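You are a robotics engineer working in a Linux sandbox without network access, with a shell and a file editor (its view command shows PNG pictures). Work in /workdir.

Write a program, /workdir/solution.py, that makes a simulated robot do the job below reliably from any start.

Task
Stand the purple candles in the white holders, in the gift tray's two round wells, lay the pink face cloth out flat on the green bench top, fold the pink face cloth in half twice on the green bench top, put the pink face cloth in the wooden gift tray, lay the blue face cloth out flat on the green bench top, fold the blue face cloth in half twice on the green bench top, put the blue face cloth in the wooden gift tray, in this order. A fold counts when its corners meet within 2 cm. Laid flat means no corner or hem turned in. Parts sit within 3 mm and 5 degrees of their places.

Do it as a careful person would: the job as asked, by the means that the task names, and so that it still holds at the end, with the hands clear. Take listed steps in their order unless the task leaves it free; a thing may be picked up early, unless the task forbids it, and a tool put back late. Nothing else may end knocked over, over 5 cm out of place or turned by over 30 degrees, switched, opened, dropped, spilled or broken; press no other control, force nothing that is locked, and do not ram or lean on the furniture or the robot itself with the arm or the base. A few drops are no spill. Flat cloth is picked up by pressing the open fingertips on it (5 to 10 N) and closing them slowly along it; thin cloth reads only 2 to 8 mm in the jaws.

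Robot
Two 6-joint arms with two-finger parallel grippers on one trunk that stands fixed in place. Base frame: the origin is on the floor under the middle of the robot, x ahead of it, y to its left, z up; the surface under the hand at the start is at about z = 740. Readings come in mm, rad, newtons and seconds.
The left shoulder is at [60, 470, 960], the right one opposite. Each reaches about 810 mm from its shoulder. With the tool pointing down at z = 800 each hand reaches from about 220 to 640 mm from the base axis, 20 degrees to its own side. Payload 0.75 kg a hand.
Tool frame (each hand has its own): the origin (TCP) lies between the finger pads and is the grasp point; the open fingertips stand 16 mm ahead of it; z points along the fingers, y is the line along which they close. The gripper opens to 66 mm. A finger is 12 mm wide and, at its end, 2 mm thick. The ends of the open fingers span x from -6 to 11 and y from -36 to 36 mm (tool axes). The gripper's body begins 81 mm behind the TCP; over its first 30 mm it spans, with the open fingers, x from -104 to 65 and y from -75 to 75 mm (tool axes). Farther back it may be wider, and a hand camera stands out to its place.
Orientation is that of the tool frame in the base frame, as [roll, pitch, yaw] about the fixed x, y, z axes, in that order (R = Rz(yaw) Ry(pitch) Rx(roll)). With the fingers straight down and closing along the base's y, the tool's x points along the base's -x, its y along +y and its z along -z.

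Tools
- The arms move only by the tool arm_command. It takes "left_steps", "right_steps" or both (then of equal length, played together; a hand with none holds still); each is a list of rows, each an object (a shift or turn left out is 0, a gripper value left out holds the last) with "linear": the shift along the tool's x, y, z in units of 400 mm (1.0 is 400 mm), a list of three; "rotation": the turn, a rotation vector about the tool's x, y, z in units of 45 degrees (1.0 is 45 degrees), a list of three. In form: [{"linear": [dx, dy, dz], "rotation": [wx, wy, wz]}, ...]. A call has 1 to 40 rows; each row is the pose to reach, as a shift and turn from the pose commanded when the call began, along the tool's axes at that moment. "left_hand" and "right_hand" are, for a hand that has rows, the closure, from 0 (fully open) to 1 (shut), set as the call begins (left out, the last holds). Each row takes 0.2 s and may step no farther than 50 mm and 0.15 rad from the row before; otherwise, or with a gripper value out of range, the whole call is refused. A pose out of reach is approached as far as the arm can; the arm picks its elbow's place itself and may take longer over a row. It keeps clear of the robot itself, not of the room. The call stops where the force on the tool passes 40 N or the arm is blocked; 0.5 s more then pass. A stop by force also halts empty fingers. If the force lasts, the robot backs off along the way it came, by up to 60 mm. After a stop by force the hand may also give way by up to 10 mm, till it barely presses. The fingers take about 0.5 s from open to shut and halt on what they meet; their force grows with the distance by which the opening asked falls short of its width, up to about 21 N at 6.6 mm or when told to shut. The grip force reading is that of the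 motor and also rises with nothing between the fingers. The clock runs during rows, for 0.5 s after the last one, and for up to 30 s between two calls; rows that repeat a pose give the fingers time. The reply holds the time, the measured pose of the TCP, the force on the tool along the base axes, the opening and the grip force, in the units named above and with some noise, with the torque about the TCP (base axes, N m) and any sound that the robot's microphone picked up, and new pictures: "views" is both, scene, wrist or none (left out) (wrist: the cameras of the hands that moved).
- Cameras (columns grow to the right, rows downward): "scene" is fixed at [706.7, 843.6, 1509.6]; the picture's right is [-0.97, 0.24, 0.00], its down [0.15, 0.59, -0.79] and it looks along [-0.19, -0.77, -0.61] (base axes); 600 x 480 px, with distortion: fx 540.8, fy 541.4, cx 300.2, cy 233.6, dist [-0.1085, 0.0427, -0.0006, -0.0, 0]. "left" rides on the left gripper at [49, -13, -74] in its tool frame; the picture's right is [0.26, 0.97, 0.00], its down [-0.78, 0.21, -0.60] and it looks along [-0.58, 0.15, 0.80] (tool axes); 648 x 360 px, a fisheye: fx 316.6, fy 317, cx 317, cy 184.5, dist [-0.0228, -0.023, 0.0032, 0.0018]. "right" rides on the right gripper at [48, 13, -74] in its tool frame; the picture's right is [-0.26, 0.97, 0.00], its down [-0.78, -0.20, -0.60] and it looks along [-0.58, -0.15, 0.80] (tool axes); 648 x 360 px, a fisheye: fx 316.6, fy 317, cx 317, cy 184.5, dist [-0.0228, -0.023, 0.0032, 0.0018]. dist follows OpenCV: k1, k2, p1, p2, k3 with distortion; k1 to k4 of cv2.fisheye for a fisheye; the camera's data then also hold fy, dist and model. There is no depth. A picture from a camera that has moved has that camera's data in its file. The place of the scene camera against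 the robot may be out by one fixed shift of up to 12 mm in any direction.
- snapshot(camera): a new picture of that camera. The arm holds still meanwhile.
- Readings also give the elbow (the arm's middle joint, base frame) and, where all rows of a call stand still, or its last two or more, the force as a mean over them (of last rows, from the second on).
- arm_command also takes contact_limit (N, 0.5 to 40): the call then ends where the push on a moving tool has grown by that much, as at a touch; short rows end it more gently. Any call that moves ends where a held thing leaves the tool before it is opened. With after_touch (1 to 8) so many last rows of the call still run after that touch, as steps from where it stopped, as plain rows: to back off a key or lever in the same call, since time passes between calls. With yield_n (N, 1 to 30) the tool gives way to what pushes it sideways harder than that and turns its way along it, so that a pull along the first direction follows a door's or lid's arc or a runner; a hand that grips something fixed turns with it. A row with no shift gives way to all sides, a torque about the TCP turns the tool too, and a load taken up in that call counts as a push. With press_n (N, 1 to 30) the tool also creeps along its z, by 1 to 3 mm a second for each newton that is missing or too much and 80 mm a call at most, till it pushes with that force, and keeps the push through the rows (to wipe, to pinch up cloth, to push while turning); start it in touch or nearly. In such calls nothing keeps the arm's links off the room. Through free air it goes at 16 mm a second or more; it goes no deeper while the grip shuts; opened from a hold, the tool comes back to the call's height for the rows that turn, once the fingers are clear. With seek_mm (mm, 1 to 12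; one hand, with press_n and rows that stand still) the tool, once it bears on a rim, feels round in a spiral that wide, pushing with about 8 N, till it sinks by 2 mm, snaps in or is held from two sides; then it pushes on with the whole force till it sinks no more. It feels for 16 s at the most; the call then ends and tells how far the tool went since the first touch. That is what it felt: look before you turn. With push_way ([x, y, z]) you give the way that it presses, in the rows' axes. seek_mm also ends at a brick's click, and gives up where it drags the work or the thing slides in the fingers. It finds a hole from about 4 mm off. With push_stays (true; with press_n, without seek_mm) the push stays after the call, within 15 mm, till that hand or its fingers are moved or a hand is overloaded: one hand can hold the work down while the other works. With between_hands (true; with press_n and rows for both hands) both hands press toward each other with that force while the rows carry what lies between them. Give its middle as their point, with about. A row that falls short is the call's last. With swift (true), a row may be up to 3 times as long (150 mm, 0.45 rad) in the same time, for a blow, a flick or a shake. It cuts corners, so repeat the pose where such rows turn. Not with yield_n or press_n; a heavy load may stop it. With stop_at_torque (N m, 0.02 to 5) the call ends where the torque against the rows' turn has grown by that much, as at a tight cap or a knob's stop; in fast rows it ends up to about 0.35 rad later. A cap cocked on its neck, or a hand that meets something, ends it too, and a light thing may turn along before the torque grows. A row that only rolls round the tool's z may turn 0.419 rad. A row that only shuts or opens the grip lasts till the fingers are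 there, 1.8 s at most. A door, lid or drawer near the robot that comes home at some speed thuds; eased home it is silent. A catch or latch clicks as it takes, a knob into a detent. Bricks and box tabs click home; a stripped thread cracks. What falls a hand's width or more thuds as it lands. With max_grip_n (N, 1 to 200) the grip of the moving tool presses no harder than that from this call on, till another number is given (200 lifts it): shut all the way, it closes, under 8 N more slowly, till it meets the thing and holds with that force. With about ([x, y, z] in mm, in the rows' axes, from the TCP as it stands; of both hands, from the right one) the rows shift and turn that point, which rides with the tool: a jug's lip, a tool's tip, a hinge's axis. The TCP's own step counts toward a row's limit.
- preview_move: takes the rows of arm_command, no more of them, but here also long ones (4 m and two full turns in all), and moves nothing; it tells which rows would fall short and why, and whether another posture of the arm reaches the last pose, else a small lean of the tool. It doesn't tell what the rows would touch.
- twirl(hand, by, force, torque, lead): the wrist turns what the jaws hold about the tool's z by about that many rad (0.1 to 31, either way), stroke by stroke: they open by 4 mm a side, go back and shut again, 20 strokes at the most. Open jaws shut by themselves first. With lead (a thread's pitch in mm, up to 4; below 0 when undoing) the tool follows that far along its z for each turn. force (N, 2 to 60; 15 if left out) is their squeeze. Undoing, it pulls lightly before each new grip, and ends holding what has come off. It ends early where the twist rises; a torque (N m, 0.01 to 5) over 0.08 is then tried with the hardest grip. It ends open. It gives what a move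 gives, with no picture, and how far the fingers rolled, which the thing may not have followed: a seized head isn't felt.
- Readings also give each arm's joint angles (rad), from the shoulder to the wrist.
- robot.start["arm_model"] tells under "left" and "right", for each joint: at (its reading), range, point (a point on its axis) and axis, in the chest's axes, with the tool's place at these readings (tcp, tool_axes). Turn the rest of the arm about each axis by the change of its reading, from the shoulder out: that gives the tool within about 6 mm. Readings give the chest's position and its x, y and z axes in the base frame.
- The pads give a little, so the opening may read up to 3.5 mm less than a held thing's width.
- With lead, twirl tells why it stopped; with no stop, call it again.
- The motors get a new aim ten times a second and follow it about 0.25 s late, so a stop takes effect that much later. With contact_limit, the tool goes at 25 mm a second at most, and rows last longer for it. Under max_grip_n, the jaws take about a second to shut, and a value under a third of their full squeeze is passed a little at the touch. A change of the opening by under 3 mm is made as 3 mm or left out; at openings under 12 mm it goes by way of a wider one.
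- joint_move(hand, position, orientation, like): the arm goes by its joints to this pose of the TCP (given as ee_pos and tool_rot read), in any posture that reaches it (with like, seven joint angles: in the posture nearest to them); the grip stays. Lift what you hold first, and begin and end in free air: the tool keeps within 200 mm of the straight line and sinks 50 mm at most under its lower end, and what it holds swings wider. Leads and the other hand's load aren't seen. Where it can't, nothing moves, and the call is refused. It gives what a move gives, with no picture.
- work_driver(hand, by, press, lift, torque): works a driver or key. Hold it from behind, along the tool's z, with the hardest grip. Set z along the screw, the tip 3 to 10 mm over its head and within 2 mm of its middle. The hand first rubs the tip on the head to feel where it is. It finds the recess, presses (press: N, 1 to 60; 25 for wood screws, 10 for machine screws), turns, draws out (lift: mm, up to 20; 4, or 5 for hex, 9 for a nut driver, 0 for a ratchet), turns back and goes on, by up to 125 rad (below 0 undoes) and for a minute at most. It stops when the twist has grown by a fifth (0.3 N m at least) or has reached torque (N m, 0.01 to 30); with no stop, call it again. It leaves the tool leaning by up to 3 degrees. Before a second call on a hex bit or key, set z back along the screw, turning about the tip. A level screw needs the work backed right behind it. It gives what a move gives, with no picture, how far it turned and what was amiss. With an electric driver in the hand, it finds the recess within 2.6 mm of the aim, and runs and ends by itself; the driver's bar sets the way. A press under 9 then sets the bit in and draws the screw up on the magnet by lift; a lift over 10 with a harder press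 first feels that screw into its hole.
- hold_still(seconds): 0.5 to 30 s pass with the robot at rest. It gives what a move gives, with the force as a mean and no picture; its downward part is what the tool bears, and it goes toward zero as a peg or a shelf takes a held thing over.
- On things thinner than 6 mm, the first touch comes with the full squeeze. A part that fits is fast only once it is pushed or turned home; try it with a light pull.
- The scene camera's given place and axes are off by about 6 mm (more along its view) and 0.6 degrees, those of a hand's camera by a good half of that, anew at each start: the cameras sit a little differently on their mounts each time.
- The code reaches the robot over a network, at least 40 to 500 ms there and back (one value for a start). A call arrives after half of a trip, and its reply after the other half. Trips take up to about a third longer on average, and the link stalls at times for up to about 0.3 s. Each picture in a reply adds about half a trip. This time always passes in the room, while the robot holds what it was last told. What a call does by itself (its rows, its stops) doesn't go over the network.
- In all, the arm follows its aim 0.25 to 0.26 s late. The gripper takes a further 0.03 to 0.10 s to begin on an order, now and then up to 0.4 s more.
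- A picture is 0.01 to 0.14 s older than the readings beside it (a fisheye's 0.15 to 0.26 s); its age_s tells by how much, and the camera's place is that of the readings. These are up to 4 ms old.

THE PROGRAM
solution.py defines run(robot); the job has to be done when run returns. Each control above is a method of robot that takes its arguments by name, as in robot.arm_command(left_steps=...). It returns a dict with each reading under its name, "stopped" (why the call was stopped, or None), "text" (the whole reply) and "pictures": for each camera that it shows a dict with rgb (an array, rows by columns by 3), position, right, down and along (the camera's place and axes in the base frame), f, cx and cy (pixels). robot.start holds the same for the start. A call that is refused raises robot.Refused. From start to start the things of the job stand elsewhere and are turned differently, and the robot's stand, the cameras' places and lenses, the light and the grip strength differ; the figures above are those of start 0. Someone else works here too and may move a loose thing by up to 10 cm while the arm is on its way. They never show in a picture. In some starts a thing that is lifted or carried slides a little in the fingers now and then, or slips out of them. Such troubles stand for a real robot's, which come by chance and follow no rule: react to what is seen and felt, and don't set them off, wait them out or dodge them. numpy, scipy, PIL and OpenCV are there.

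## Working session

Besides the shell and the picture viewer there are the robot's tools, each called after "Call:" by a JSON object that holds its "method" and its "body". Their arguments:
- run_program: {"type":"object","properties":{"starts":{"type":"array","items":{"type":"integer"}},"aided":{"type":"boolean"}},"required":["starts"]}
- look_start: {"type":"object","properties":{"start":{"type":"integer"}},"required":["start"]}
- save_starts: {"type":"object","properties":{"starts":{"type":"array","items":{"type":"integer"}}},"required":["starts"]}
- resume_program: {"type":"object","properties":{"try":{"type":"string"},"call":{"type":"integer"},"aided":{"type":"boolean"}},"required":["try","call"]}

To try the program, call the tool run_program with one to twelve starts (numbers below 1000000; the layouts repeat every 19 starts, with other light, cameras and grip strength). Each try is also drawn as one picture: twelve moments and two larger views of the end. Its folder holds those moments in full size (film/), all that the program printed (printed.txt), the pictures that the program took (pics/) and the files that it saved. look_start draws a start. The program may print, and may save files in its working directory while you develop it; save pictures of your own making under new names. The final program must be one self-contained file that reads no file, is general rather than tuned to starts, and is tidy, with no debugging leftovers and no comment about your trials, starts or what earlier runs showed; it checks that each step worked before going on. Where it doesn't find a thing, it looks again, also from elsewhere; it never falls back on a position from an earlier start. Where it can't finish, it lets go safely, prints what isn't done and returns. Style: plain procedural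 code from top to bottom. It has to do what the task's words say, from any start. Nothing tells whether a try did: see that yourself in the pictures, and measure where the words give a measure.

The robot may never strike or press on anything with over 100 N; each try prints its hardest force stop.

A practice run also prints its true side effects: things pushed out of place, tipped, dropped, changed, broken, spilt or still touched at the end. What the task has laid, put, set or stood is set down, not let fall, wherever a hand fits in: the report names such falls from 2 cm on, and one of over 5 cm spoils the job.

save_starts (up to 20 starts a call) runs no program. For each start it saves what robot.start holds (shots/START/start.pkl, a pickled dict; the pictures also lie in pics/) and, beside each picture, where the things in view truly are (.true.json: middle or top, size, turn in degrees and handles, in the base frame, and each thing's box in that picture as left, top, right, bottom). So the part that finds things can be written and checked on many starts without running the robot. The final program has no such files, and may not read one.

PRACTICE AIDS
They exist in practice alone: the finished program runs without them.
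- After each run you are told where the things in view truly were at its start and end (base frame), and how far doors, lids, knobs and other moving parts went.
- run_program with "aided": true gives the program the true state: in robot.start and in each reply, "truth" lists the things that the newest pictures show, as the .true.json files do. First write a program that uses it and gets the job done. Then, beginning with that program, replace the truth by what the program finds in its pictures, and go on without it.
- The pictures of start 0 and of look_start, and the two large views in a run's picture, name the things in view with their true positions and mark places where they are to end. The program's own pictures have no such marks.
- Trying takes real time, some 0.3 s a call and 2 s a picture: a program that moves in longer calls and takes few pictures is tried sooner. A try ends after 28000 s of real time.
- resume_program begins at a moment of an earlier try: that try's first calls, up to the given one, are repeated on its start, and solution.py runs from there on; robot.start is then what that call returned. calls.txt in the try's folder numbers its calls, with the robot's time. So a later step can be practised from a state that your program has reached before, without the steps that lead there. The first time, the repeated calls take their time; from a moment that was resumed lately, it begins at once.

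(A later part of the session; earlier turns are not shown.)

View /workdir/view/a.png

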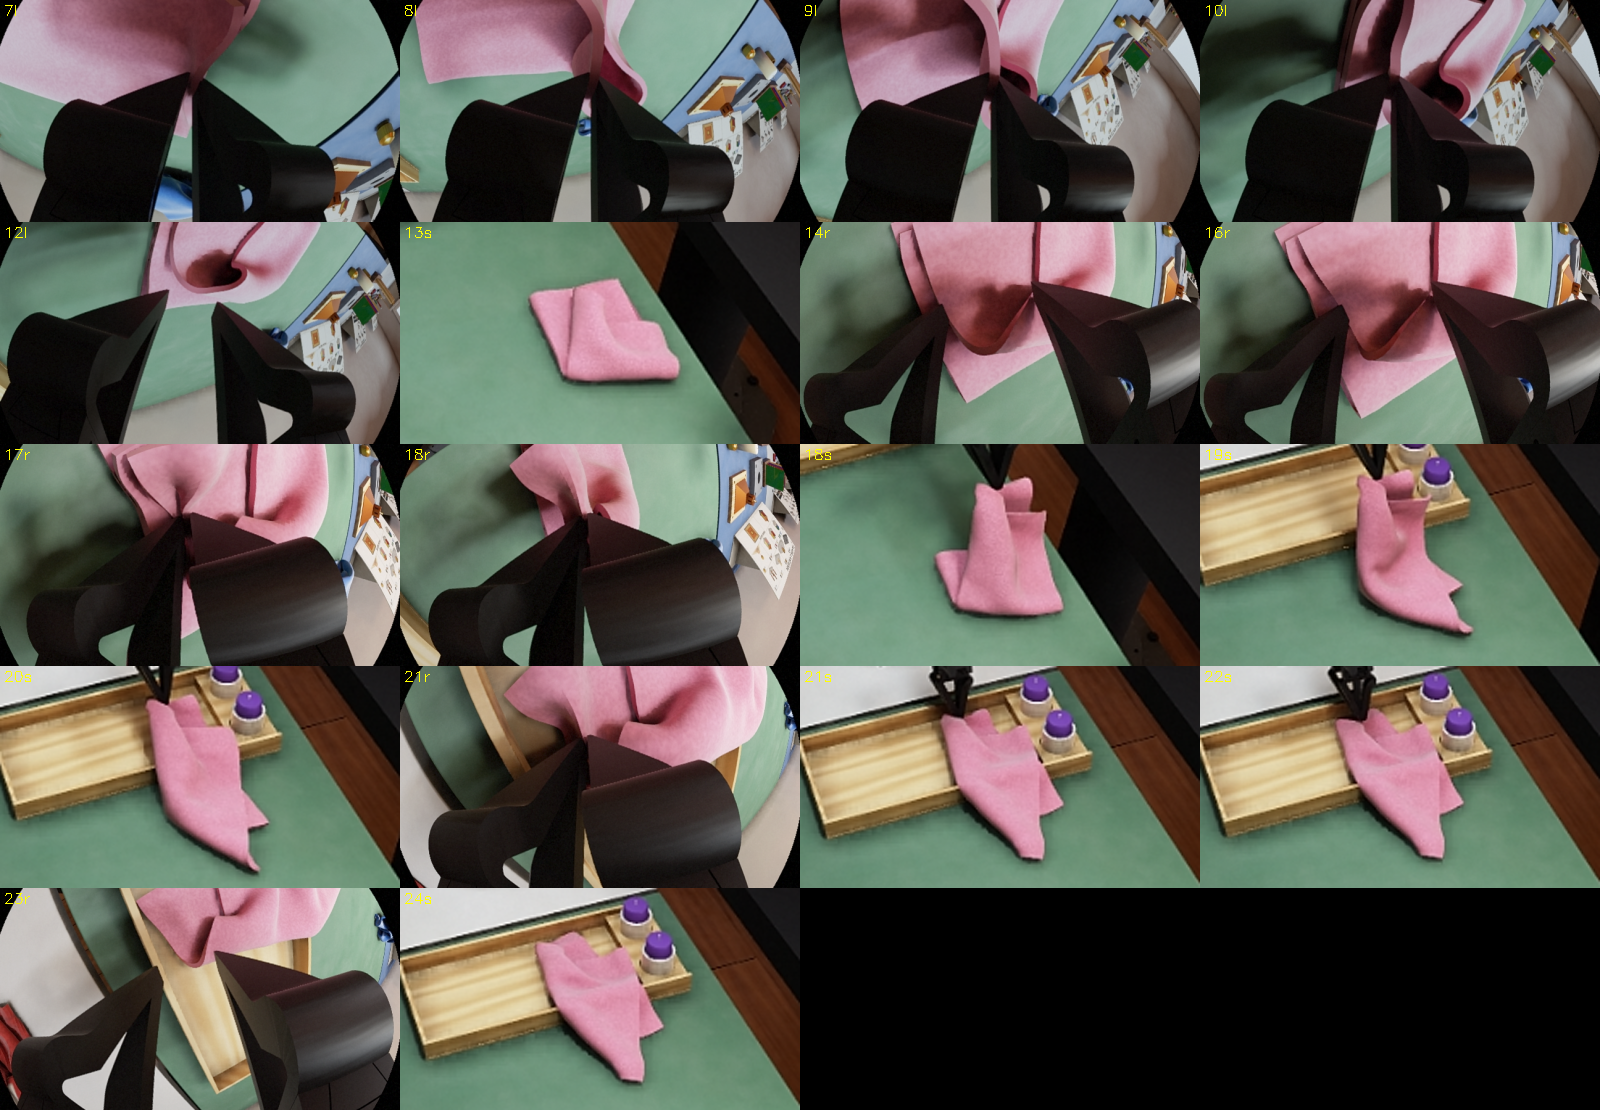

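```bash
cd /workdir && ls -la . src dev && cat src/p0_head.py src/p1_motion.py
```

```text
.:
total 112
drwxr-xr-x 10 agent agent  4096 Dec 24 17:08 .
drwxr-xr-x 22 root  root   4096 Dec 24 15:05 ..
drwxr-xr-x  2 agent agent  4096 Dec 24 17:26 __pycache__
-rwxr-xr-x  1 agent agent   712 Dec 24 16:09 build.sh
drwxr-xr-x  2 agent agent  4096 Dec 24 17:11 dev
-rwxr-xr-x  1 agent agent   159 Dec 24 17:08 last.sh
drwxr-xr-x  2 agent agent  4096 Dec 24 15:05 pics
drwxr-xr-x 43 agent agent  4096 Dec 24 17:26 runs
-rw-r--r--  1 agent agent   769 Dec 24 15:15 sheet.py
drwxr-xr-x 21 agent agent  4096 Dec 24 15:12 shots
-rw-r--r--  1 agent agent 57145 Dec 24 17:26 solution.py
drwxr-xr-x  2 agent agent  4096 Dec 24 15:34 src
drwxr-xr-x  3 agent agent  4096 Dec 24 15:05 start0
-rw-r--r--  1 agent agent   671 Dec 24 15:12 tools_sheet.py
drwxr-xr-x  2 agent agent  4096 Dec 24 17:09 view

dev:
total 308
drwxr-xr-x  2 agent agent   4096 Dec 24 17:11 .
drwxr-xr-x 10 agent agent   4096 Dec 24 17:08 ..
-rw-r--r--  1 agent agent   3270 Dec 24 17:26 c0.py
-rw-r--r--  1 agent agent   2003 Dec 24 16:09 c1.py
-rw-r--r--  1 agent agent    408 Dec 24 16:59 crop.py
-rw-r--r--  1 agent agent   1615 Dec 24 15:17 e1.py
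-rw-r--r--  1 agent agent   1080 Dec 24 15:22 e2.py
-rw-r--r--  1 agent agent     91 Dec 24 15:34 e3.py
-rw-r--r--  1 agent agent    691 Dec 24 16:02 e4.py
-rw-r--r--  1 agent agent   4515 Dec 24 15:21 fit_tray.py
-rw-r--r--  1 agent agent   2750 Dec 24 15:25 fit_views.py
-rw-r--r--  1 agent agent   2414 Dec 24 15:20 geo.py
-rw-r--r--  1 agent agent   4765 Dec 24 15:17 lib0.py
-rw-r--r--  1 agent agent   2036 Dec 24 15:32 off.py
-rw-r--r--  1 agent agent   1159 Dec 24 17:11 show.py
-rw-r--r--  1 agent agent    991 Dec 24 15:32 t1.py
-rw-r--r--  1 agent agent    542 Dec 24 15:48 t2.py
-rw-r--r--  1 agent agent    955 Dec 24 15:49 t3.py
-rw-r--r--  1 agent agent    920 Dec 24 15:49 t4.py
-rw-r--r--  1 agent agent   1242 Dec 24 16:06 t5.py
-rw-r--r--  1 agent agent   1199 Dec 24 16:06 t6.py
-rw-r--r--  1 agent agent    767 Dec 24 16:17 t7.py
-rw-r--r--  1 agent agent    229 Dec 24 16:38 t8.py
-rw-r--r--  1 agent agent    305 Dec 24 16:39 t9.py
-rw-r--r--  1 agent agent 195471 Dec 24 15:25 views.pkl
-rw-r--r--  1 agent agent   3377 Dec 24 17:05 wrap.py
-rw-r--r--  1 agent agent   5989 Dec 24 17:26 x.py

src:
total 56
drwxr-xr-x  2 agent agent  4096 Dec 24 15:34 .
drwxr-xr-x 10 agent agent  4096 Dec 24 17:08 ..
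-rw-r--r--  1 agent agent  1743 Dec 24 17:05 p0_head.py
-rw-r--r--  1 agent agent  8936 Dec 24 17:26 p1_motion.py
-rw-r--r--  1 agent agent 15596 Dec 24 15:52 p2_vision.py
-rw-r--r--  1 agent agent 15406 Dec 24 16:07 p3_parts.py
"""Pack the gift tray: stand the candles in their holders in the wells, then flatten, fold and pack both face cloths.

Lengths are in mm and angles in rad. A pose is [x, y, z, yaw, lean_x, lean_y]: the TCP, the turn about the vertical
(0: the fingers close along y and the camera looks along x) and the lean of the fingers away from straight down.
"""
import itertools

import cv2
import numpy as np
from scipy.optimize import least_squares
from scipy.spatial.transform import Rotation

HANDS = ('left', 'right')
SIDE = {'left': 1.0, 'right': -1.0}
TABLE = 740.0
UP = np.array([0.0, 0.0, 1.0])
FINGERTIP = np.array([3.0, 0.0, 16.0])   # middle between the fingertips, tool frame
OPEN = 66.0
WRIST_TO_TCP = 200.0
PLAY = np.array([3.3, 11.5, 0.0, 8.0, 3.0, 3.5, 3.0]) / 1000   # how far a joint's aim must lead it against friction
ARM, REACH = 605.0, 587.0                # shoulder to wrist: stretched out, and with a reserve
LOWEST_UPPER_ARM = 0.19

TRAY_HALF = np.array([200.0, 90.0])      # tray frame: x from the wells' end to the far end, z from the bench top
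TRAY_WALL, TRAY_HEIGHT, TRAY_FLOOR = 7.0, 34.0, 5.0
BLOCK_END, BLOCK_HEIGHT = -130.0, 24.0
WELLS, WELL_RADIUS = np.array([[-165.2, -41.6], [-165.2, 41.6]]), 25.3
PARTS = {'holder': {'radius': 24.3, 'height': 48.0, 'grip': 25.0},
         'candle': {'radius': 19.3, 'height': 62.0, 'grip': 21.0}}
HOLDER_BORE, HOLDER_FLOOR = 20.3, 5.0

HUES = {'pink': (-14, 30, 0.10), 'purple': (38, 85, 0.20), 'blue': (105, 165, 0.16),
        'green': (180, 255, 0.13), 'wood': (-85, -38, 0.12)}

rig = {}      # the robot and, for each hand, its readings and its calibration
world = {}    # what has been found on the bench


class GiveUp(Exception):
    """A step could not be finished."""


# ---------------------------------------------------------------- geometry

def turn(vector):
    return Rotation.from_rotvec(vector).as_matrix()


def rotation_vector(matrix):
    return Rotation.from_matrix(matrix).as_rotvec()


def heading(angle):
    return np.array([np.cos(angle), np.sin(angle)])


def bearing(vector):
    return np.arctan2(vector[1], vector[0])


def wrap(angle):
    return (angle + np.pi) % (2 * np.pi) - np.pi


def length(vector):
    return np.linalg.norm(vector, axis=-1)


def unit(vector):
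    return vector / (np.linalg.norm(vector, axis=-1, keepdims=True) + 1e-9)


def leaning(lean):
    return turn([lean[1], -lean[0], 0.0])


def tool_axes(pose):
    return leaning(pose[4:]) @ turn(UP * pose[3]) @ np.diag([-1.0, 1.0, -1.0])


def yaw_and_lean(axes):
    lean = unit(axes[:2, 2]) * np.arccos(np.clip(-axes[2, 2], -1.0, 1.0))
    return bearing(-(leaning(-lean) @ axes)[:, 0]), lean


def wrist_offset(hand, position, axes):
    return position - WRIST_TO_TCP * axes[:, 2] - rig[hand]['shoulder']


def arm_plane(hand, position, axes):
    return turn(UP * bearing(wrist_offset(hand, position, axes)))


def as_read(hand, pose):
    """The position and axes that the readings show when the hand truly has this pose."""
    position, axes = pose[:3] - rig[hand]['shift'], tool_axes(pose)
    return position, turn(-arm_plane(hand, position, axes) @ rig[hand]['tilt']) @ axes


def in_reach(hand, pose):
    wrist = wrist_offset(hand, *as_read(hand, pose))
    upper_arm = np.arcsin(wrist[2] / length(wrist)) + np.arccos(min(1.0, length(wrist) / ARM))
    return length(wrist) <= REACH and upper_arm >= LOWEST_UPPER_ARM


def arm_bearing(hand, xy):
    return bearing(xy[:2] - rig[hand]['shoulder'][:2])


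def pose_at(hand, tip, yaw, lean=(0.0, 0.0)):
    """The pose with the fingertips at tip; the yaw is taken within the wrist's range."""
    middle = arm_bearing(hand, np.asarray(tip, float))
    pose = np.r_[tip, middle + wrap(yaw - middle), lean]
    pose[:3] -= tool_axes(pose) @ FINGERTIP
    return pose


def rolled_pose(hand, tip, yaw, lean, roll):
    """A pose that leans forward about the closing line, and is then rolled (a lean vector) as a whole."""
    return pose_at(hand, tip, *yaw_and_lean(leaning(roll) @ tool_axes(np.r_[tip, yaw, lean * heading(yaw)])))


def needed_lean(hand, tip):
    """The least lean away from the shoulder that brings the fingertips to tip, or None."""
    outward = heading(arm_bearing(hand, np.asarray(tip, float)))
    for angle in np.arange(0.0, 1.2, 0.035):
        if in_reach(hand, pose_at(hand, tip, bearing(outward), angle * outward)):
            return angle * outward
    return None


def tip_of(pose):
    return pose[:3] + tool_axes(pose) @ FINGERTIP


def shifted(pose, shift):
    return pose + np.r_[shift, 0.0, 0.0, 0.0]


# ---------------------------------------------------------------- readings and moves

def update_pose(hand):
    """Turn a hand's readings into its true pose, by its calibration."""
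    arm = rig[hand]
    axes = turn(arm_plane(hand, arm['read_at'], arm['read_axes']) @ arm['tilt']) @ arm['read_axes']
    yaw, lean = yaw_and_lean(axes)
    middle = arm_bearing(hand, arm['read_at'])
    arm['axes'] = axes
    arm['pose'] = np.r_[arm['read_at'] + arm['shift'], middle + wrap(yaw - middle), lean]


def take_readings(reply):
    for hand in HANDS:
        if hand + '_ee_pos' in reply:
            arm = rig[hand]
            arm['read_at'] = np.array(reply[hand + '_ee_pos'], float)
            arm['read_axes'] = Rotation.from_euler('xyz', reply[hand + '_tool_rot']).as_matrix()
            arm['angles'], arm['width'] = np.array(reply[hand + '_joint angles']), reply[hand + '_width']
            update_pose(hand)
    return reply


def set_up(robot):
    rig.clear()
    world.clear()
    rig.update(robot=robot, scene_shift=np.zeros(3))
    for hand in HANDS:
        model = robot.start['arm_model'][hand]
        rig[hand] = {'model': model, 'shoulder': np.add(robot.start['chest position'], model['point'][1]),
                     'tilt': np.zeros(3), 'shift': np.zeros(3), 'mount': np.zeros(3), 'lead': np.zeros(7)}
    take_readings(robot.hold_still(seconds=0.5))
    for hand in HANDS:
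        rig[hand]['sent_axes'] = rig[hand]['read_axes']


def jacobian(hand, angles):
    """The TCP's shift and turn for a turn of each joint."""
    model = rig[hand]['model']
    points, axes = np.array(model['point'] + [model['tcp']], float), np.array(model['axis'], float)
    for joint, change in enumerate(angles - model['at']):
        rotation = turn(axes[joint] * change)
        points[joint:] = points[joint] + (points[joint:] - points[joint]) @ rotation.T
        axes[joint:] = axes[joint:] @ rotation.T
    return np.vstack([np.cross(axes, points[-1] - points[:-1]).T, axes.T])


def rows_through(hand, poses):
    """The rows that take the hand through true poses, with the aims leading the joints the way they turn."""
    arm, rows = rig[hand], []
    angles, lead, wanted, sent = arm['angles'], arm['lead'], arm['lead'], arm['sent_axes']
    weight = np.array([1.0, 1.0, 1.0, 200.0, 200.0, 200.0])
    for before, pose in zip([arm['pose']] + poses, poses):
        rates = jacobian(hand, angles)
        step = np.r_[pose[:3] - before[:3], rotation_vector(tool_axes(pose) @ tool_axes(before).T)]
        change = np.linalg.lstsq(rates * weight[:, None], step * weight, rcond=0.02)[0]
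        angles, wanted = angles + change, np.clip(wanted + 8.0 * change, -PLAY, PLAY)
        lead = lead + np.clip(wanted - lead, -PLAY, PLAY)
        extra = rates @ (lead - arm['lead'])
        position, axes = as_read(hand, pose)
        axes = turn(extra[3:]) @ axes
        rows.append({'linear': (sent.T @ (position + extra[:3] - arm['read_at']) / 400.0).tolist(),
                     'rotation': (rotation_vector(sent.T @ axes @ arm['read_axes'].T @ sent) / (np.pi / 4)).tolist()})
    arm['lead'] = lead
    return rows


def send(rows, grip, options):
    """One arm_command; grip is the opening, for all hands that have rows or by hand."""
    for hand in rows:
        options[hand + '_steps'] = rows[hand]
        opening = grip.get(hand) if isinstance(grip, dict) else grip
        if opening is not None:
            options[hand + '_hand'] = float(np.clip(1.0 - opening / OPEN, 0.0, 1.0))
    reply = take_readings(rig['robot'].arm_command(**options))
    for hand in rows:
        arm = rig[hand]
        arm['sent_axes'] = arm['sent_axes'] @ turn(np.array(rows[hand][-1]['rotation']) * np.pi / 4)
        if 'measured' in (reply['stopped'] or '') or length(rotation_vector(arm['sent_axes'].T @ arm['read_axes'])) > 0.12:
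            arm['sent_axes'], arm['lead'] = arm['read_axes'], np.zeros(7)
    return reply


def move(paths, speed=190.0, grip=None, rest=0, views=None, **options):
    """Move hands together through lists of poses of equal length; speed (mm/s) may be given for each leg."""
    hands = list(paths)
    legs = np.array([[rig[hand]['pose']] + list(paths[hand]) for hand in hands]).transpose(1, 0, 2)
    speeds = np.broadcast_to(speed, len(legs) - 1)
    steps = []
    for start, end, leg_speed in zip(legs, legs[1:], speeds):
        swing = np.abs(end[:, 3] - start[:, 3]) + length(end[:, 4:] - start[:, 4:])
        count = int(np.ceil(max(length(end[:, :3] - start[:, :3]).max() / (0.2 * leg_speed), swing.max() / 0.12, 1)))
        steps += [start + (end - start) * k / count for k in range(1, count + 1)]
    steps += [steps[-1]] * max(rest, 2 - len(steps))
    for first in range(0, len(steps), 40):
        part = steps[first:first + 40]
        rows = {hand: rows_through(hand, [step[k] for step in part]) for k, hand in enumerate(hands)}
        last = {'views': views} if views and first + 40 >= len(steps) else {}
        reply = send(rows, grip, {**options, **last})
        if reply['stopped']:
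            break
    return reply


def go(hand, *poses, **options):
    return move({hand: poses}, **options)


def stay(hands, rows=2, grip=None, **options):
    """Keep the commanded poses while the fingers move or the tool presses."""
    still = [{'linear': [0.0, 0.0, 0.0], 'rotation': [0.0, 0.0, 0.0]}] * rows
    return send({hand: still for hand in hands}, grip, options)


def raised(hand, height):
    """The hand's present pose with the fingertips at least this high over the bench."""
    pose = rig[hand]['pose']
    return shifted(pose, UP * max(0.0, TABLE + height - tip_of(pose)[2]))


def parking_pose(hand):
    return pose_at(hand, np.r_[rig[hand]['shoulder'][:2] + [185.0, -20.0 * SIDE[hand]], TABLE + 250.0], 0.0)


def park(hands=HANDS, views=None):
    """Lift the hands and take them out of the scene camera's way."""
    hands = [hand for hand in hands if length(rig[hand]['pose'][:3] - parking_pose(hand)[:3]) > 30.0] or hands[:1]
    return move({hand: [raised(hand, 130.0), parking_pose(hand)] for hand in hands}, views=views)
```

```bash
cd /workdir && cat src/p2_vision.py
```

```text
# ---------------------------------------------------------------- pictures

def picture(camera, reply=None):
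    """A camera's picture (from the reply, else a new one) with its calibrated place and its colour maps."""
    if reply is None or camera not in (reply.get('pictures') or {}):
        reply = rig['robot'].snapshot(camera=camera)
    pic = dict(reply['pictures'][camera])
    pic['axes'] = np.array([pic['right'], pic['down'], pic['along']], float)
    pic['position'] = np.array(pic['position'], float)
    if camera == 'scene':
        pic['position'] += rig['scene_shift']
    else:
        arm = rig[camera]
        change = arm['axes'] @ arm['read_axes'].T
        pic['position'] = arm['pose'][:3] + change @ (pic['position'] - arm['read_at']) + arm['axes'] @ arm['mount']
        pic['axes'] = pic['axes'] @ change.T
    pic['log'] = np.log(cv2.GaussianBlur(np.asarray(pic['rgb'], np.float32), (0, 0), 0.8) + 8.0)
    red, blue = pic['log'][..., 0] - pic['log'][..., 1], pic['log'][..., 2] - pic['log'][..., 1]
    pic['hue'], pic['chroma'] = np.degrees(np.arctan2(blue, red)), np.hypot(red, blue)
    pic['greenness'] = -(red + blue) / 2
    dark = ((pic['log'].max(axis=2) < np.log(46.0)) & ((blue < 0.15) | (pic['chroma'] < 0.25))).astype(np.uint8)
    pic['dark'] = cv2.morphologyEx(dark, cv2.MORPH_OPEN, np.ones((7, 7), np.uint8)) > 0
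    return pic


def colour(pic, name):
    low, high, chroma = HUES[name]
    in_hue = (pic['hue'] - low) % 360 < high - low
    return (in_hue & (pic['chroma'] > chroma) & (pic['log'].max(axis=2) > np.log(36.0))).astype(np.float32)


def project(pic, points):
    x, y, z = np.moveaxis((points - pic['position']) @ pic['axes'].T, -1, 0)
    k = pic['dist']
    if pic['model'] == 'fisheye':
        radius = np.hypot(x, y) + 1e-9
        angle = np.arctan2(radius, z)
        scale = angle * np.polyval([k[3], k[2], k[1], k[0], 1.0], np.minimum(angle, 1.3) ** 2) / radius
        u, v = x * scale, y * scale
    else:
        x, y = x / np.maximum(z, 1.0), y / np.maximum(z, 1.0)
        square = x * x + y * y
        scale = np.polyval([k[4], k[1], k[0], 1.0], square)
        u = x * scale + 2 * k[2] * x * y + k[3] * (square + 2 * x * x)
        v = y * scale + 2 * k[3] * x * y + k[2] * (square + 2 * y * y)
    return np.stack([pic['cx'] + pic['f'] * u, pic['cy'] + pic['fy'] * v], axis=-1)


def sample(image, pixels, outside=0.0):
    pixels = pixels.astype(np.float32)
    return cv2.remap(np.asarray(image, np.float32), pixels[..., 0], pixels[..., 1], cv2.INTER_LINEAR,
                     borderValue=outside)


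def grid(low, high, step):
    """Points of a plan of the bench: the first index runs along x, the second along y."""
    return np.stack(np.meshgrid(np.arange(low[0], high[0], step), np.arange(low[1], high[1], step), indexing='ij'), -1)


def at_height(xy, height):
    xy = np.asarray(xy, float)
    return np.concatenate([xy, np.full(xy.shape[:-1] + (1,), TABLE + height)], axis=-1)


def plan_view(pic, image, points, height, outside=0.0):
    return sample(image, project(pic, at_height(points, height)), outside)


def biggest_patch(mask):
    count, labels, stats, _ = cv2.connectedComponentsWithStats(mask.astype(np.uint8))
    return labels == 1 + np.argmax(stats[1:, cv2.CC_STAT_AREA]) if count > 1 else np.zeros(mask.shape, bool)


# ---------------------------------------------------------------- fitting models to edges

def line_edges(start, end, count):
    points = np.linspace(start, end, 2 * count + 1)[1::2]
    return np.stack([points, points + unit(np.subtract(end, start))], axis=1)


def circle_edges(middle, radius, count, arc=(0.0, 2 * np.pi)):
    angles = np.linspace(*arc, count, endpoint=False)[:, None] + [0.0, 0.03]
    return np.add(middle, radius * np.stack([np.cos(angles), np.sin(angles), 0 * angles], axis=-1))


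def displaced(points, motion, pivot):
    return pivot + (points - pivot) @ turn(motion[:3]).T + motion[3:]


def fit_edges(pic, edges, pivot, spread, widths, motion=np.zeros(6), hidden=None):
    """The rigid motion (turn about pivot, shift) that lays a model's edges on the picture's, and how many then fit."""
    blind = cv2.dilate((pic['dark'] if hidden is None else pic['dark'] | hidden).astype(np.uint8), np.ones((7, 7)))
    index = np.arange(len(edges))
    for width in widths:
        pixels = project(pic, displaced(edges, motion, pivot))
        normals = unit(pixels[:, 1] - pixels[:, 0])[:, ::-1] * [-1.0, 1.0]
        offsets = np.arange(-width - 1.0, width + 1.1, 0.5)
        across = pixels[:, :1] + normals[:, None] * offsets[:, None]
        profile, offsets = np.exp(sample(pic['log'], across)), offsets[2:-2]
        profile /= profile.mean(axis=(1, 2), keepdims=True)
        unseen = sample(blind, across, 1.0)[:, 2:-2] > 0
        contrast = length(profile[:, 4:] - profile[:, :-4]) * ~unseen
        best = np.clip((contrast * np.exp(-0.5 * (offsets / width) ** 2)).argmax(axis=1), 1, len(offsets) - 2)
        before, peak, after = (contrast[index, best + k] for k in (-1, 0, 1))
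        found = (peak > 0.1) & (peak >= np.maximum(before, after)) & ~unseen[:, len(offsets) // 2]
        offset = offsets[best] + 0.25 * (before - after) / np.minimum(before - 2 * peak + after, -1e-6)
        targets, normals = (pixels[:, 0] + normals * offset[:, None])[found], normals[found]

        def misses(trial):
            gaps = ((project(pic, displaced(edges[found, 0], trial, pivot)) - targets) * normals).sum(axis=1)
            return np.r_[np.sign(gaps) * np.sqrt(2 * np.log1p((gaps / 0.7) ** 2)) * 0.5, trial / spread]

        result = least_squares(misses, motion, x_scale=spread, max_nfev=20)
        motion = result.x
    return motion, int((np.abs(result.fun[:-6]) < 0.6).sum())


# ---------------------------------------------------------------- the tray, the bench and the hands' calibration

def from_tray(points):
    """Tray frame to base frame."""
    x, y, yaw = world['tray']
    return np.asarray(points, float) @ turn(UP * yaw).T + [x, y, TABLE]


def to_tray(points):
    x, y, yaw = world['tray']
    return (np.asarray(points, float) - [x, y, TABLE]) @ turn(UP * yaw)


def tray_outline(pic):
    """Samples of the tray's outline as this camera sees it, and the outward directions there (tray frame)."""
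    eye = to_tray(pic['position'])
    edges, outward = [], []
    for axis, sign in itertools.product((0, 1), (-1, 1)):
        out = np.eye(3)[axis] * sign
        along = np.eye(3)[1 - axis] * TRAY_HALF[1 - axis]
        top = BLOCK_HEIGHT if (axis, sign) == (0, -1) else TRAY_HEIGHT
        middle = out * TRAY_HALF[axis] + UP * (0.0 if eye @ out > TRAY_HALF[axis] else top)
        edges.append(line_edges(middle - along, middle + along, 30 if axis else 18))
        outward += [out] * len(edges[-1])
    return np.concatenate(edges), np.array(outward)


def tray_edges(pic):
    (x, y), wall, top, block = TRAY_HALF, TRAY_WALL, TRAY_HEIGHT, BLOCK_HEIGHT
    edges = [tray_outline(pic)[0], line_edges([x - wall, wall - y, top], [x - wall, y - wall, top], 12),
             line_edges([BLOCK_END, wall - y, block], [BLOCK_END, y - wall, block], 14)]
    for sign in (-1, 1):
        edges.append(line_edges([-x, sign * (y - wall), top], [x - wall, sign * (y - wall), top], 30))
        if sign * to_tray(pic['position'])[1] > y:
            edges.append(line_edges([-x, sign * y, top], [x, sign * y, top], 30))
    for well, filled in zip(WELLS, world['filled']):
        if not filled:
            edges.append(circle_edges(np.r_[well, block], WELL_RADIUS, 36))
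    return from_tray(np.concatenate(edges))


def align_tray(pic, pivot, spread):
    """The motion of the tray's model that fits the picture: first by its colour against the bench, then by edges."""
    outline, outward = tray_outline(pic)
    woodness = colour(pic, 'wood') - colour(pic, 'green')
    random = np.random.default_rng(0)
    motion, scatter, fits = np.zeros(6), spread * 1.3, []
    for margin in (20.0, 16.0, 12.0, 9.0, 7.0, 5.0, 4.0, 3.0, 3.0, 2.0, 2.0, 2.0):
        probes = from_tray(np.array([outline[:, 0] - outward * margin, outline[:, 0] + outward * margin]))
        trials = motion + random.normal(size=(400, 6)) * scatter
        pixels = project(pic, np.array([displaced(probes, trial, pivot) for trial in trials]))
        smooth = cv2.GaussianBlur(woodness, (0, 0), 0.4 * margin)
        scores = (sample(smooth, pixels[:, 0]) - sample(smooth, pixels[:, 1])).sum(axis=1)
        best = trials[np.argsort(0.5 * ((trials / spread) ** 2).sum(axis=1) - scores)[:25]]
        motion, scatter = best.mean(axis=0), 0.4 * scatter + 0.6 * best.std(axis=0)
    for start in [motion, *best[:4]]:
        fits.append(fit_edges(pic, tray_edges(pic), pivot, spread, (5, 3, 2, 2), start))
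    return max(fits, key=lambda fit: fit[1])


def find_bench(pic):
    """Find the green top in a scene picture; False if it doesn't show."""
    points = grid((100.0, -900.0), (1200.0, 900.0), 3.0)
    green = (plan_view(pic, colour(pic, 'green'), points, 0.0) > 0.5).astype(np.uint8)
    green = biggest_patch(cv2.morphologyEx(green, cv2.MORPH_OPEN, np.ones((3, 3))))
    if green.sum() < 15000:
        return False
    world['bench'] = np.percentile(points[green], [0.1, 99.9], axis=0)
    return True


def find_tray(pic):
    """Find the tray in a scene picture; False if it doesn't show."""
    points = grid(world['bench'][0] - 10.0, world['bench'][1] + 10.0, 3.0)
    wood = biggest_patch(plan_view(pic, colour(pic, 'wood'), points, TRAY_HEIGHT / 2) > 0.5)
    if wood.sum() < 2000:
        return False
    middle, sides, angle = cv2.minAreaRect(points[wood].astype(np.float32))
    yaw = np.radians(angle) + (np.pi / 2 if sides[1] > sides[0] else 0.0)
    known, fits = world.get('tray'), []
    for end in (0.0, np.pi):
        if known is None or np.cos(yaw + end - known[2]) > 0.0:
            world['tray'] = np.r_[middle, wrap(yaw + end)]
            motion, count = align_tray(pic, at_height(middle, 0.0), np.array([0.004, 0.004, 0.03, 8.0, 8.0, 6.0]))
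            fits.append((count, world['tray'] + motion[[3, 4, 2]], motion[5]))
    count, found, world['tray_rise'] = max(fits, key=lambda fit: fit[0])
    world['tray'] = found if count > 70 else known
    dbg('tray', [f[0] for f in fits], found, np.degrees(found[2]), world['tray_rise'])
    return count > 70


def on_bench(xy, margin):
    low, high = world['bench']
    return np.all((xy > low + margin) & (xy < high - margin), axis=-1)


def calibrate_mount(hand, pic):
    """Correct the camera's place on the hand by where the tips of the open fingers show."""
    arm, step = rig[hand], 0.25
    outline = grid((-10.0, -8.0), (16.1, 12.1), step)
    x, y = outline[..., 0], outline[..., 1]
    finger = ((y > 0) & (x < 8.0 - 0.33 * y) & (y > -0.45 * (2.0 + x))).astype(np.float32)
    tips = []
    for sign in (-1, 1):
        window = (grid((-18.0, -16.0), (24.1, 20.1), step) + [0.0, OPEN / 2]) * [1, sign]
        points = np.concatenate([window, np.full(window.shape[:2] + (1,), FINGERTIP[2])], axis=-1)
        seen = sample(pic['log'].max(axis=2) < np.log(62.0), project(pic, arm['pose'][:3] + points @ arm['axes'].T))
        _, quality, _, (column, row) = cv2.minMaxLoc(cv2.matchTemplate(seen, finger, cv2.TM_CCOEFF_NORMED))
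        if quality < 0.8:
            return False
        tips.append([row * step - 8.0, sign * (OPEN / 2 + column * step - 8.0), FINGERTIP[2]])
    eye = arm['axes'].T @ (pic['position'] - arm['pose'][:3])
    scale = OPEN / (tips[1][1] - tips[0][1])
    arm['mount'] = arm['mount'] + UP * FINGERTIP[2] - (np.mean(tips, axis=0) - eye) * scale - eye
    return True


def correct_hand(hand, motion):
    """Take a motion of the tray's model about the TCP as an error of the hand's pose."""
    arm = rig[hand]
    arm['tilt'] = arm['tilt'] - arm_plane(hand, arm['read_at'], arm['read_axes']).T @ motion[:3]
    arm['shift'] = arm['shift'] - turn(-motion[:3]) @ motion[3:]
    update_pose(hand)


# ---------------------------------------------------------------- holders and candles

def ring_mean(image, inner, outer, step):
    reach = int(np.ceil(outer / step))
    radius = length(grid((-reach, -reach), (reach + 1, reach + 1), 1.0)) * step
    kernel = ((radius >= inner) & (radius <= outer)).astype(np.float32)
    return cv2.filter2D(image, -1, kernel / kernel.sum())


def part_scores(pic, kind, points, step, foot=0.0):
    """For each point of a plan, how much the picture looks like an upright part standing there (0 to 1)."""
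    radius, height = PARTS[kind]['radius'], PARTS[kind]['height']
    if kind == 'candle':
        top, middle, low = (plan_view(pic, colour(pic, 'purple'), points, foot + height * k) for k in (1.0, 0.65, 0.3))
        body = np.minimum.reduce([ring_mean(view, 0.0, radius - 2.0, step) for view in (top, middle, low)])
        return body - 0.4 * ring_mean(top, radius + 1.0, radius + 6.0, step)
    grey = ((pic['greenness'] < 0.12) & (pic['chroma'] < 0.33) & ~pic['dark']).astype(np.float32)
    grey, light = (plan_view(pic, image, points, foot + height) for image in (grey, pic['log'].min(axis=2)))
    rim = ring_mean(light, HOLDER_BORE + 0.5, radius - 0.5, step)
    contrast = np.minimum(rim - ring_mean(light, 13.0, HOLDER_BORE - 2.0, step),
                          rim - ring_mean(light, radius + 2.0, radius + 7.0, step))
    return ring_mean(grey, 0.0, radius, step) * np.tanh(np.maximum(contrast, 0.0) / 0.3)


def find_parts(pic, kind, low, high, step=2.0):
    """Places of up to two upright parts that stand on the bench within a rectangle, the clearest first."""
    points = grid(np.subtract(low, 35.0), np.add(high, 35.0), step)
    in_tray = np.all(np.abs(to_tray(at_height(points, 0.0))[..., :2]) < TRAY_HALF + 8.0, axis=-1)
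    inside = np.all((points >= low) & (points <= high), axis=-1) & on_bench(points, -15.0) & ~in_tray
    scores, places = part_scores(pic, kind, points, step) * inside, []
    while len(places) < 2 and scores.max() > 0.4:
        places.append(points.reshape(-1, 2)[scores.argmax()])
        dbg('quiet', kind, places[-1], scores.max())
        scores = scores * (length(points - places[-1]) > 36.0)
    return places


def part_edges(kind, top, axis, eye):
    """The edges of a part, seen from eye, whose top face has its middle at top."""
    radius, height = PARTS[kind]['radius'], PARTS[kind]['height']
    frame = turn(np.cross(UP, axis))
    view = frame.T @ (eye - top)
    facing, half = bearing(view), np.arccos(min(1.0, radius / length(view[:2])))
    if kind == 'holder':
        edges = [circle_edges(-0.5 * UP, radius - 0.2, 48), circle_edges(-0.7 * UP, HOLDER_BORE, 48)]
    else:
        edges = [circle_edges(0.0 * UP, radius - 1.4, 24, (facing - 1.1, facing + 1.1)),
                 circle_edges(-1.2 * UP, radius, 40, (facing + 1.5, facing + 2 * np.pi - 1.5))]
    if half > 0.5:
        edges.append(circle_edges((2.5 - height) * UP, radius - 0.5, 16, (facing - 0.8 * half, facing + 0.8 * half)))
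        for sign in (-1, 1):
            side = np.r_[radius * heading(facing + sign * half), 0.0]
            edges.append(line_edges(side - 8.0 * UP, side + (6.0 - height) * UP, 8))
    return top + np.concatenate(edges) @ frame.T


def fit_part(pic, kind, top, axis, spread):
    """Refine the middle of a part's top face and its axis; also gives how many edge points fit."""
    for widths in ((10, 6, 4), (3, 2, 2)):
        motion, count = fit_edges(pic, part_edges(kind, top, axis, pic['position']), top, spread, widths)
        top, axis = top + motion[3:], turn(motion[:3]) @ axis
    return top, axis, count
```

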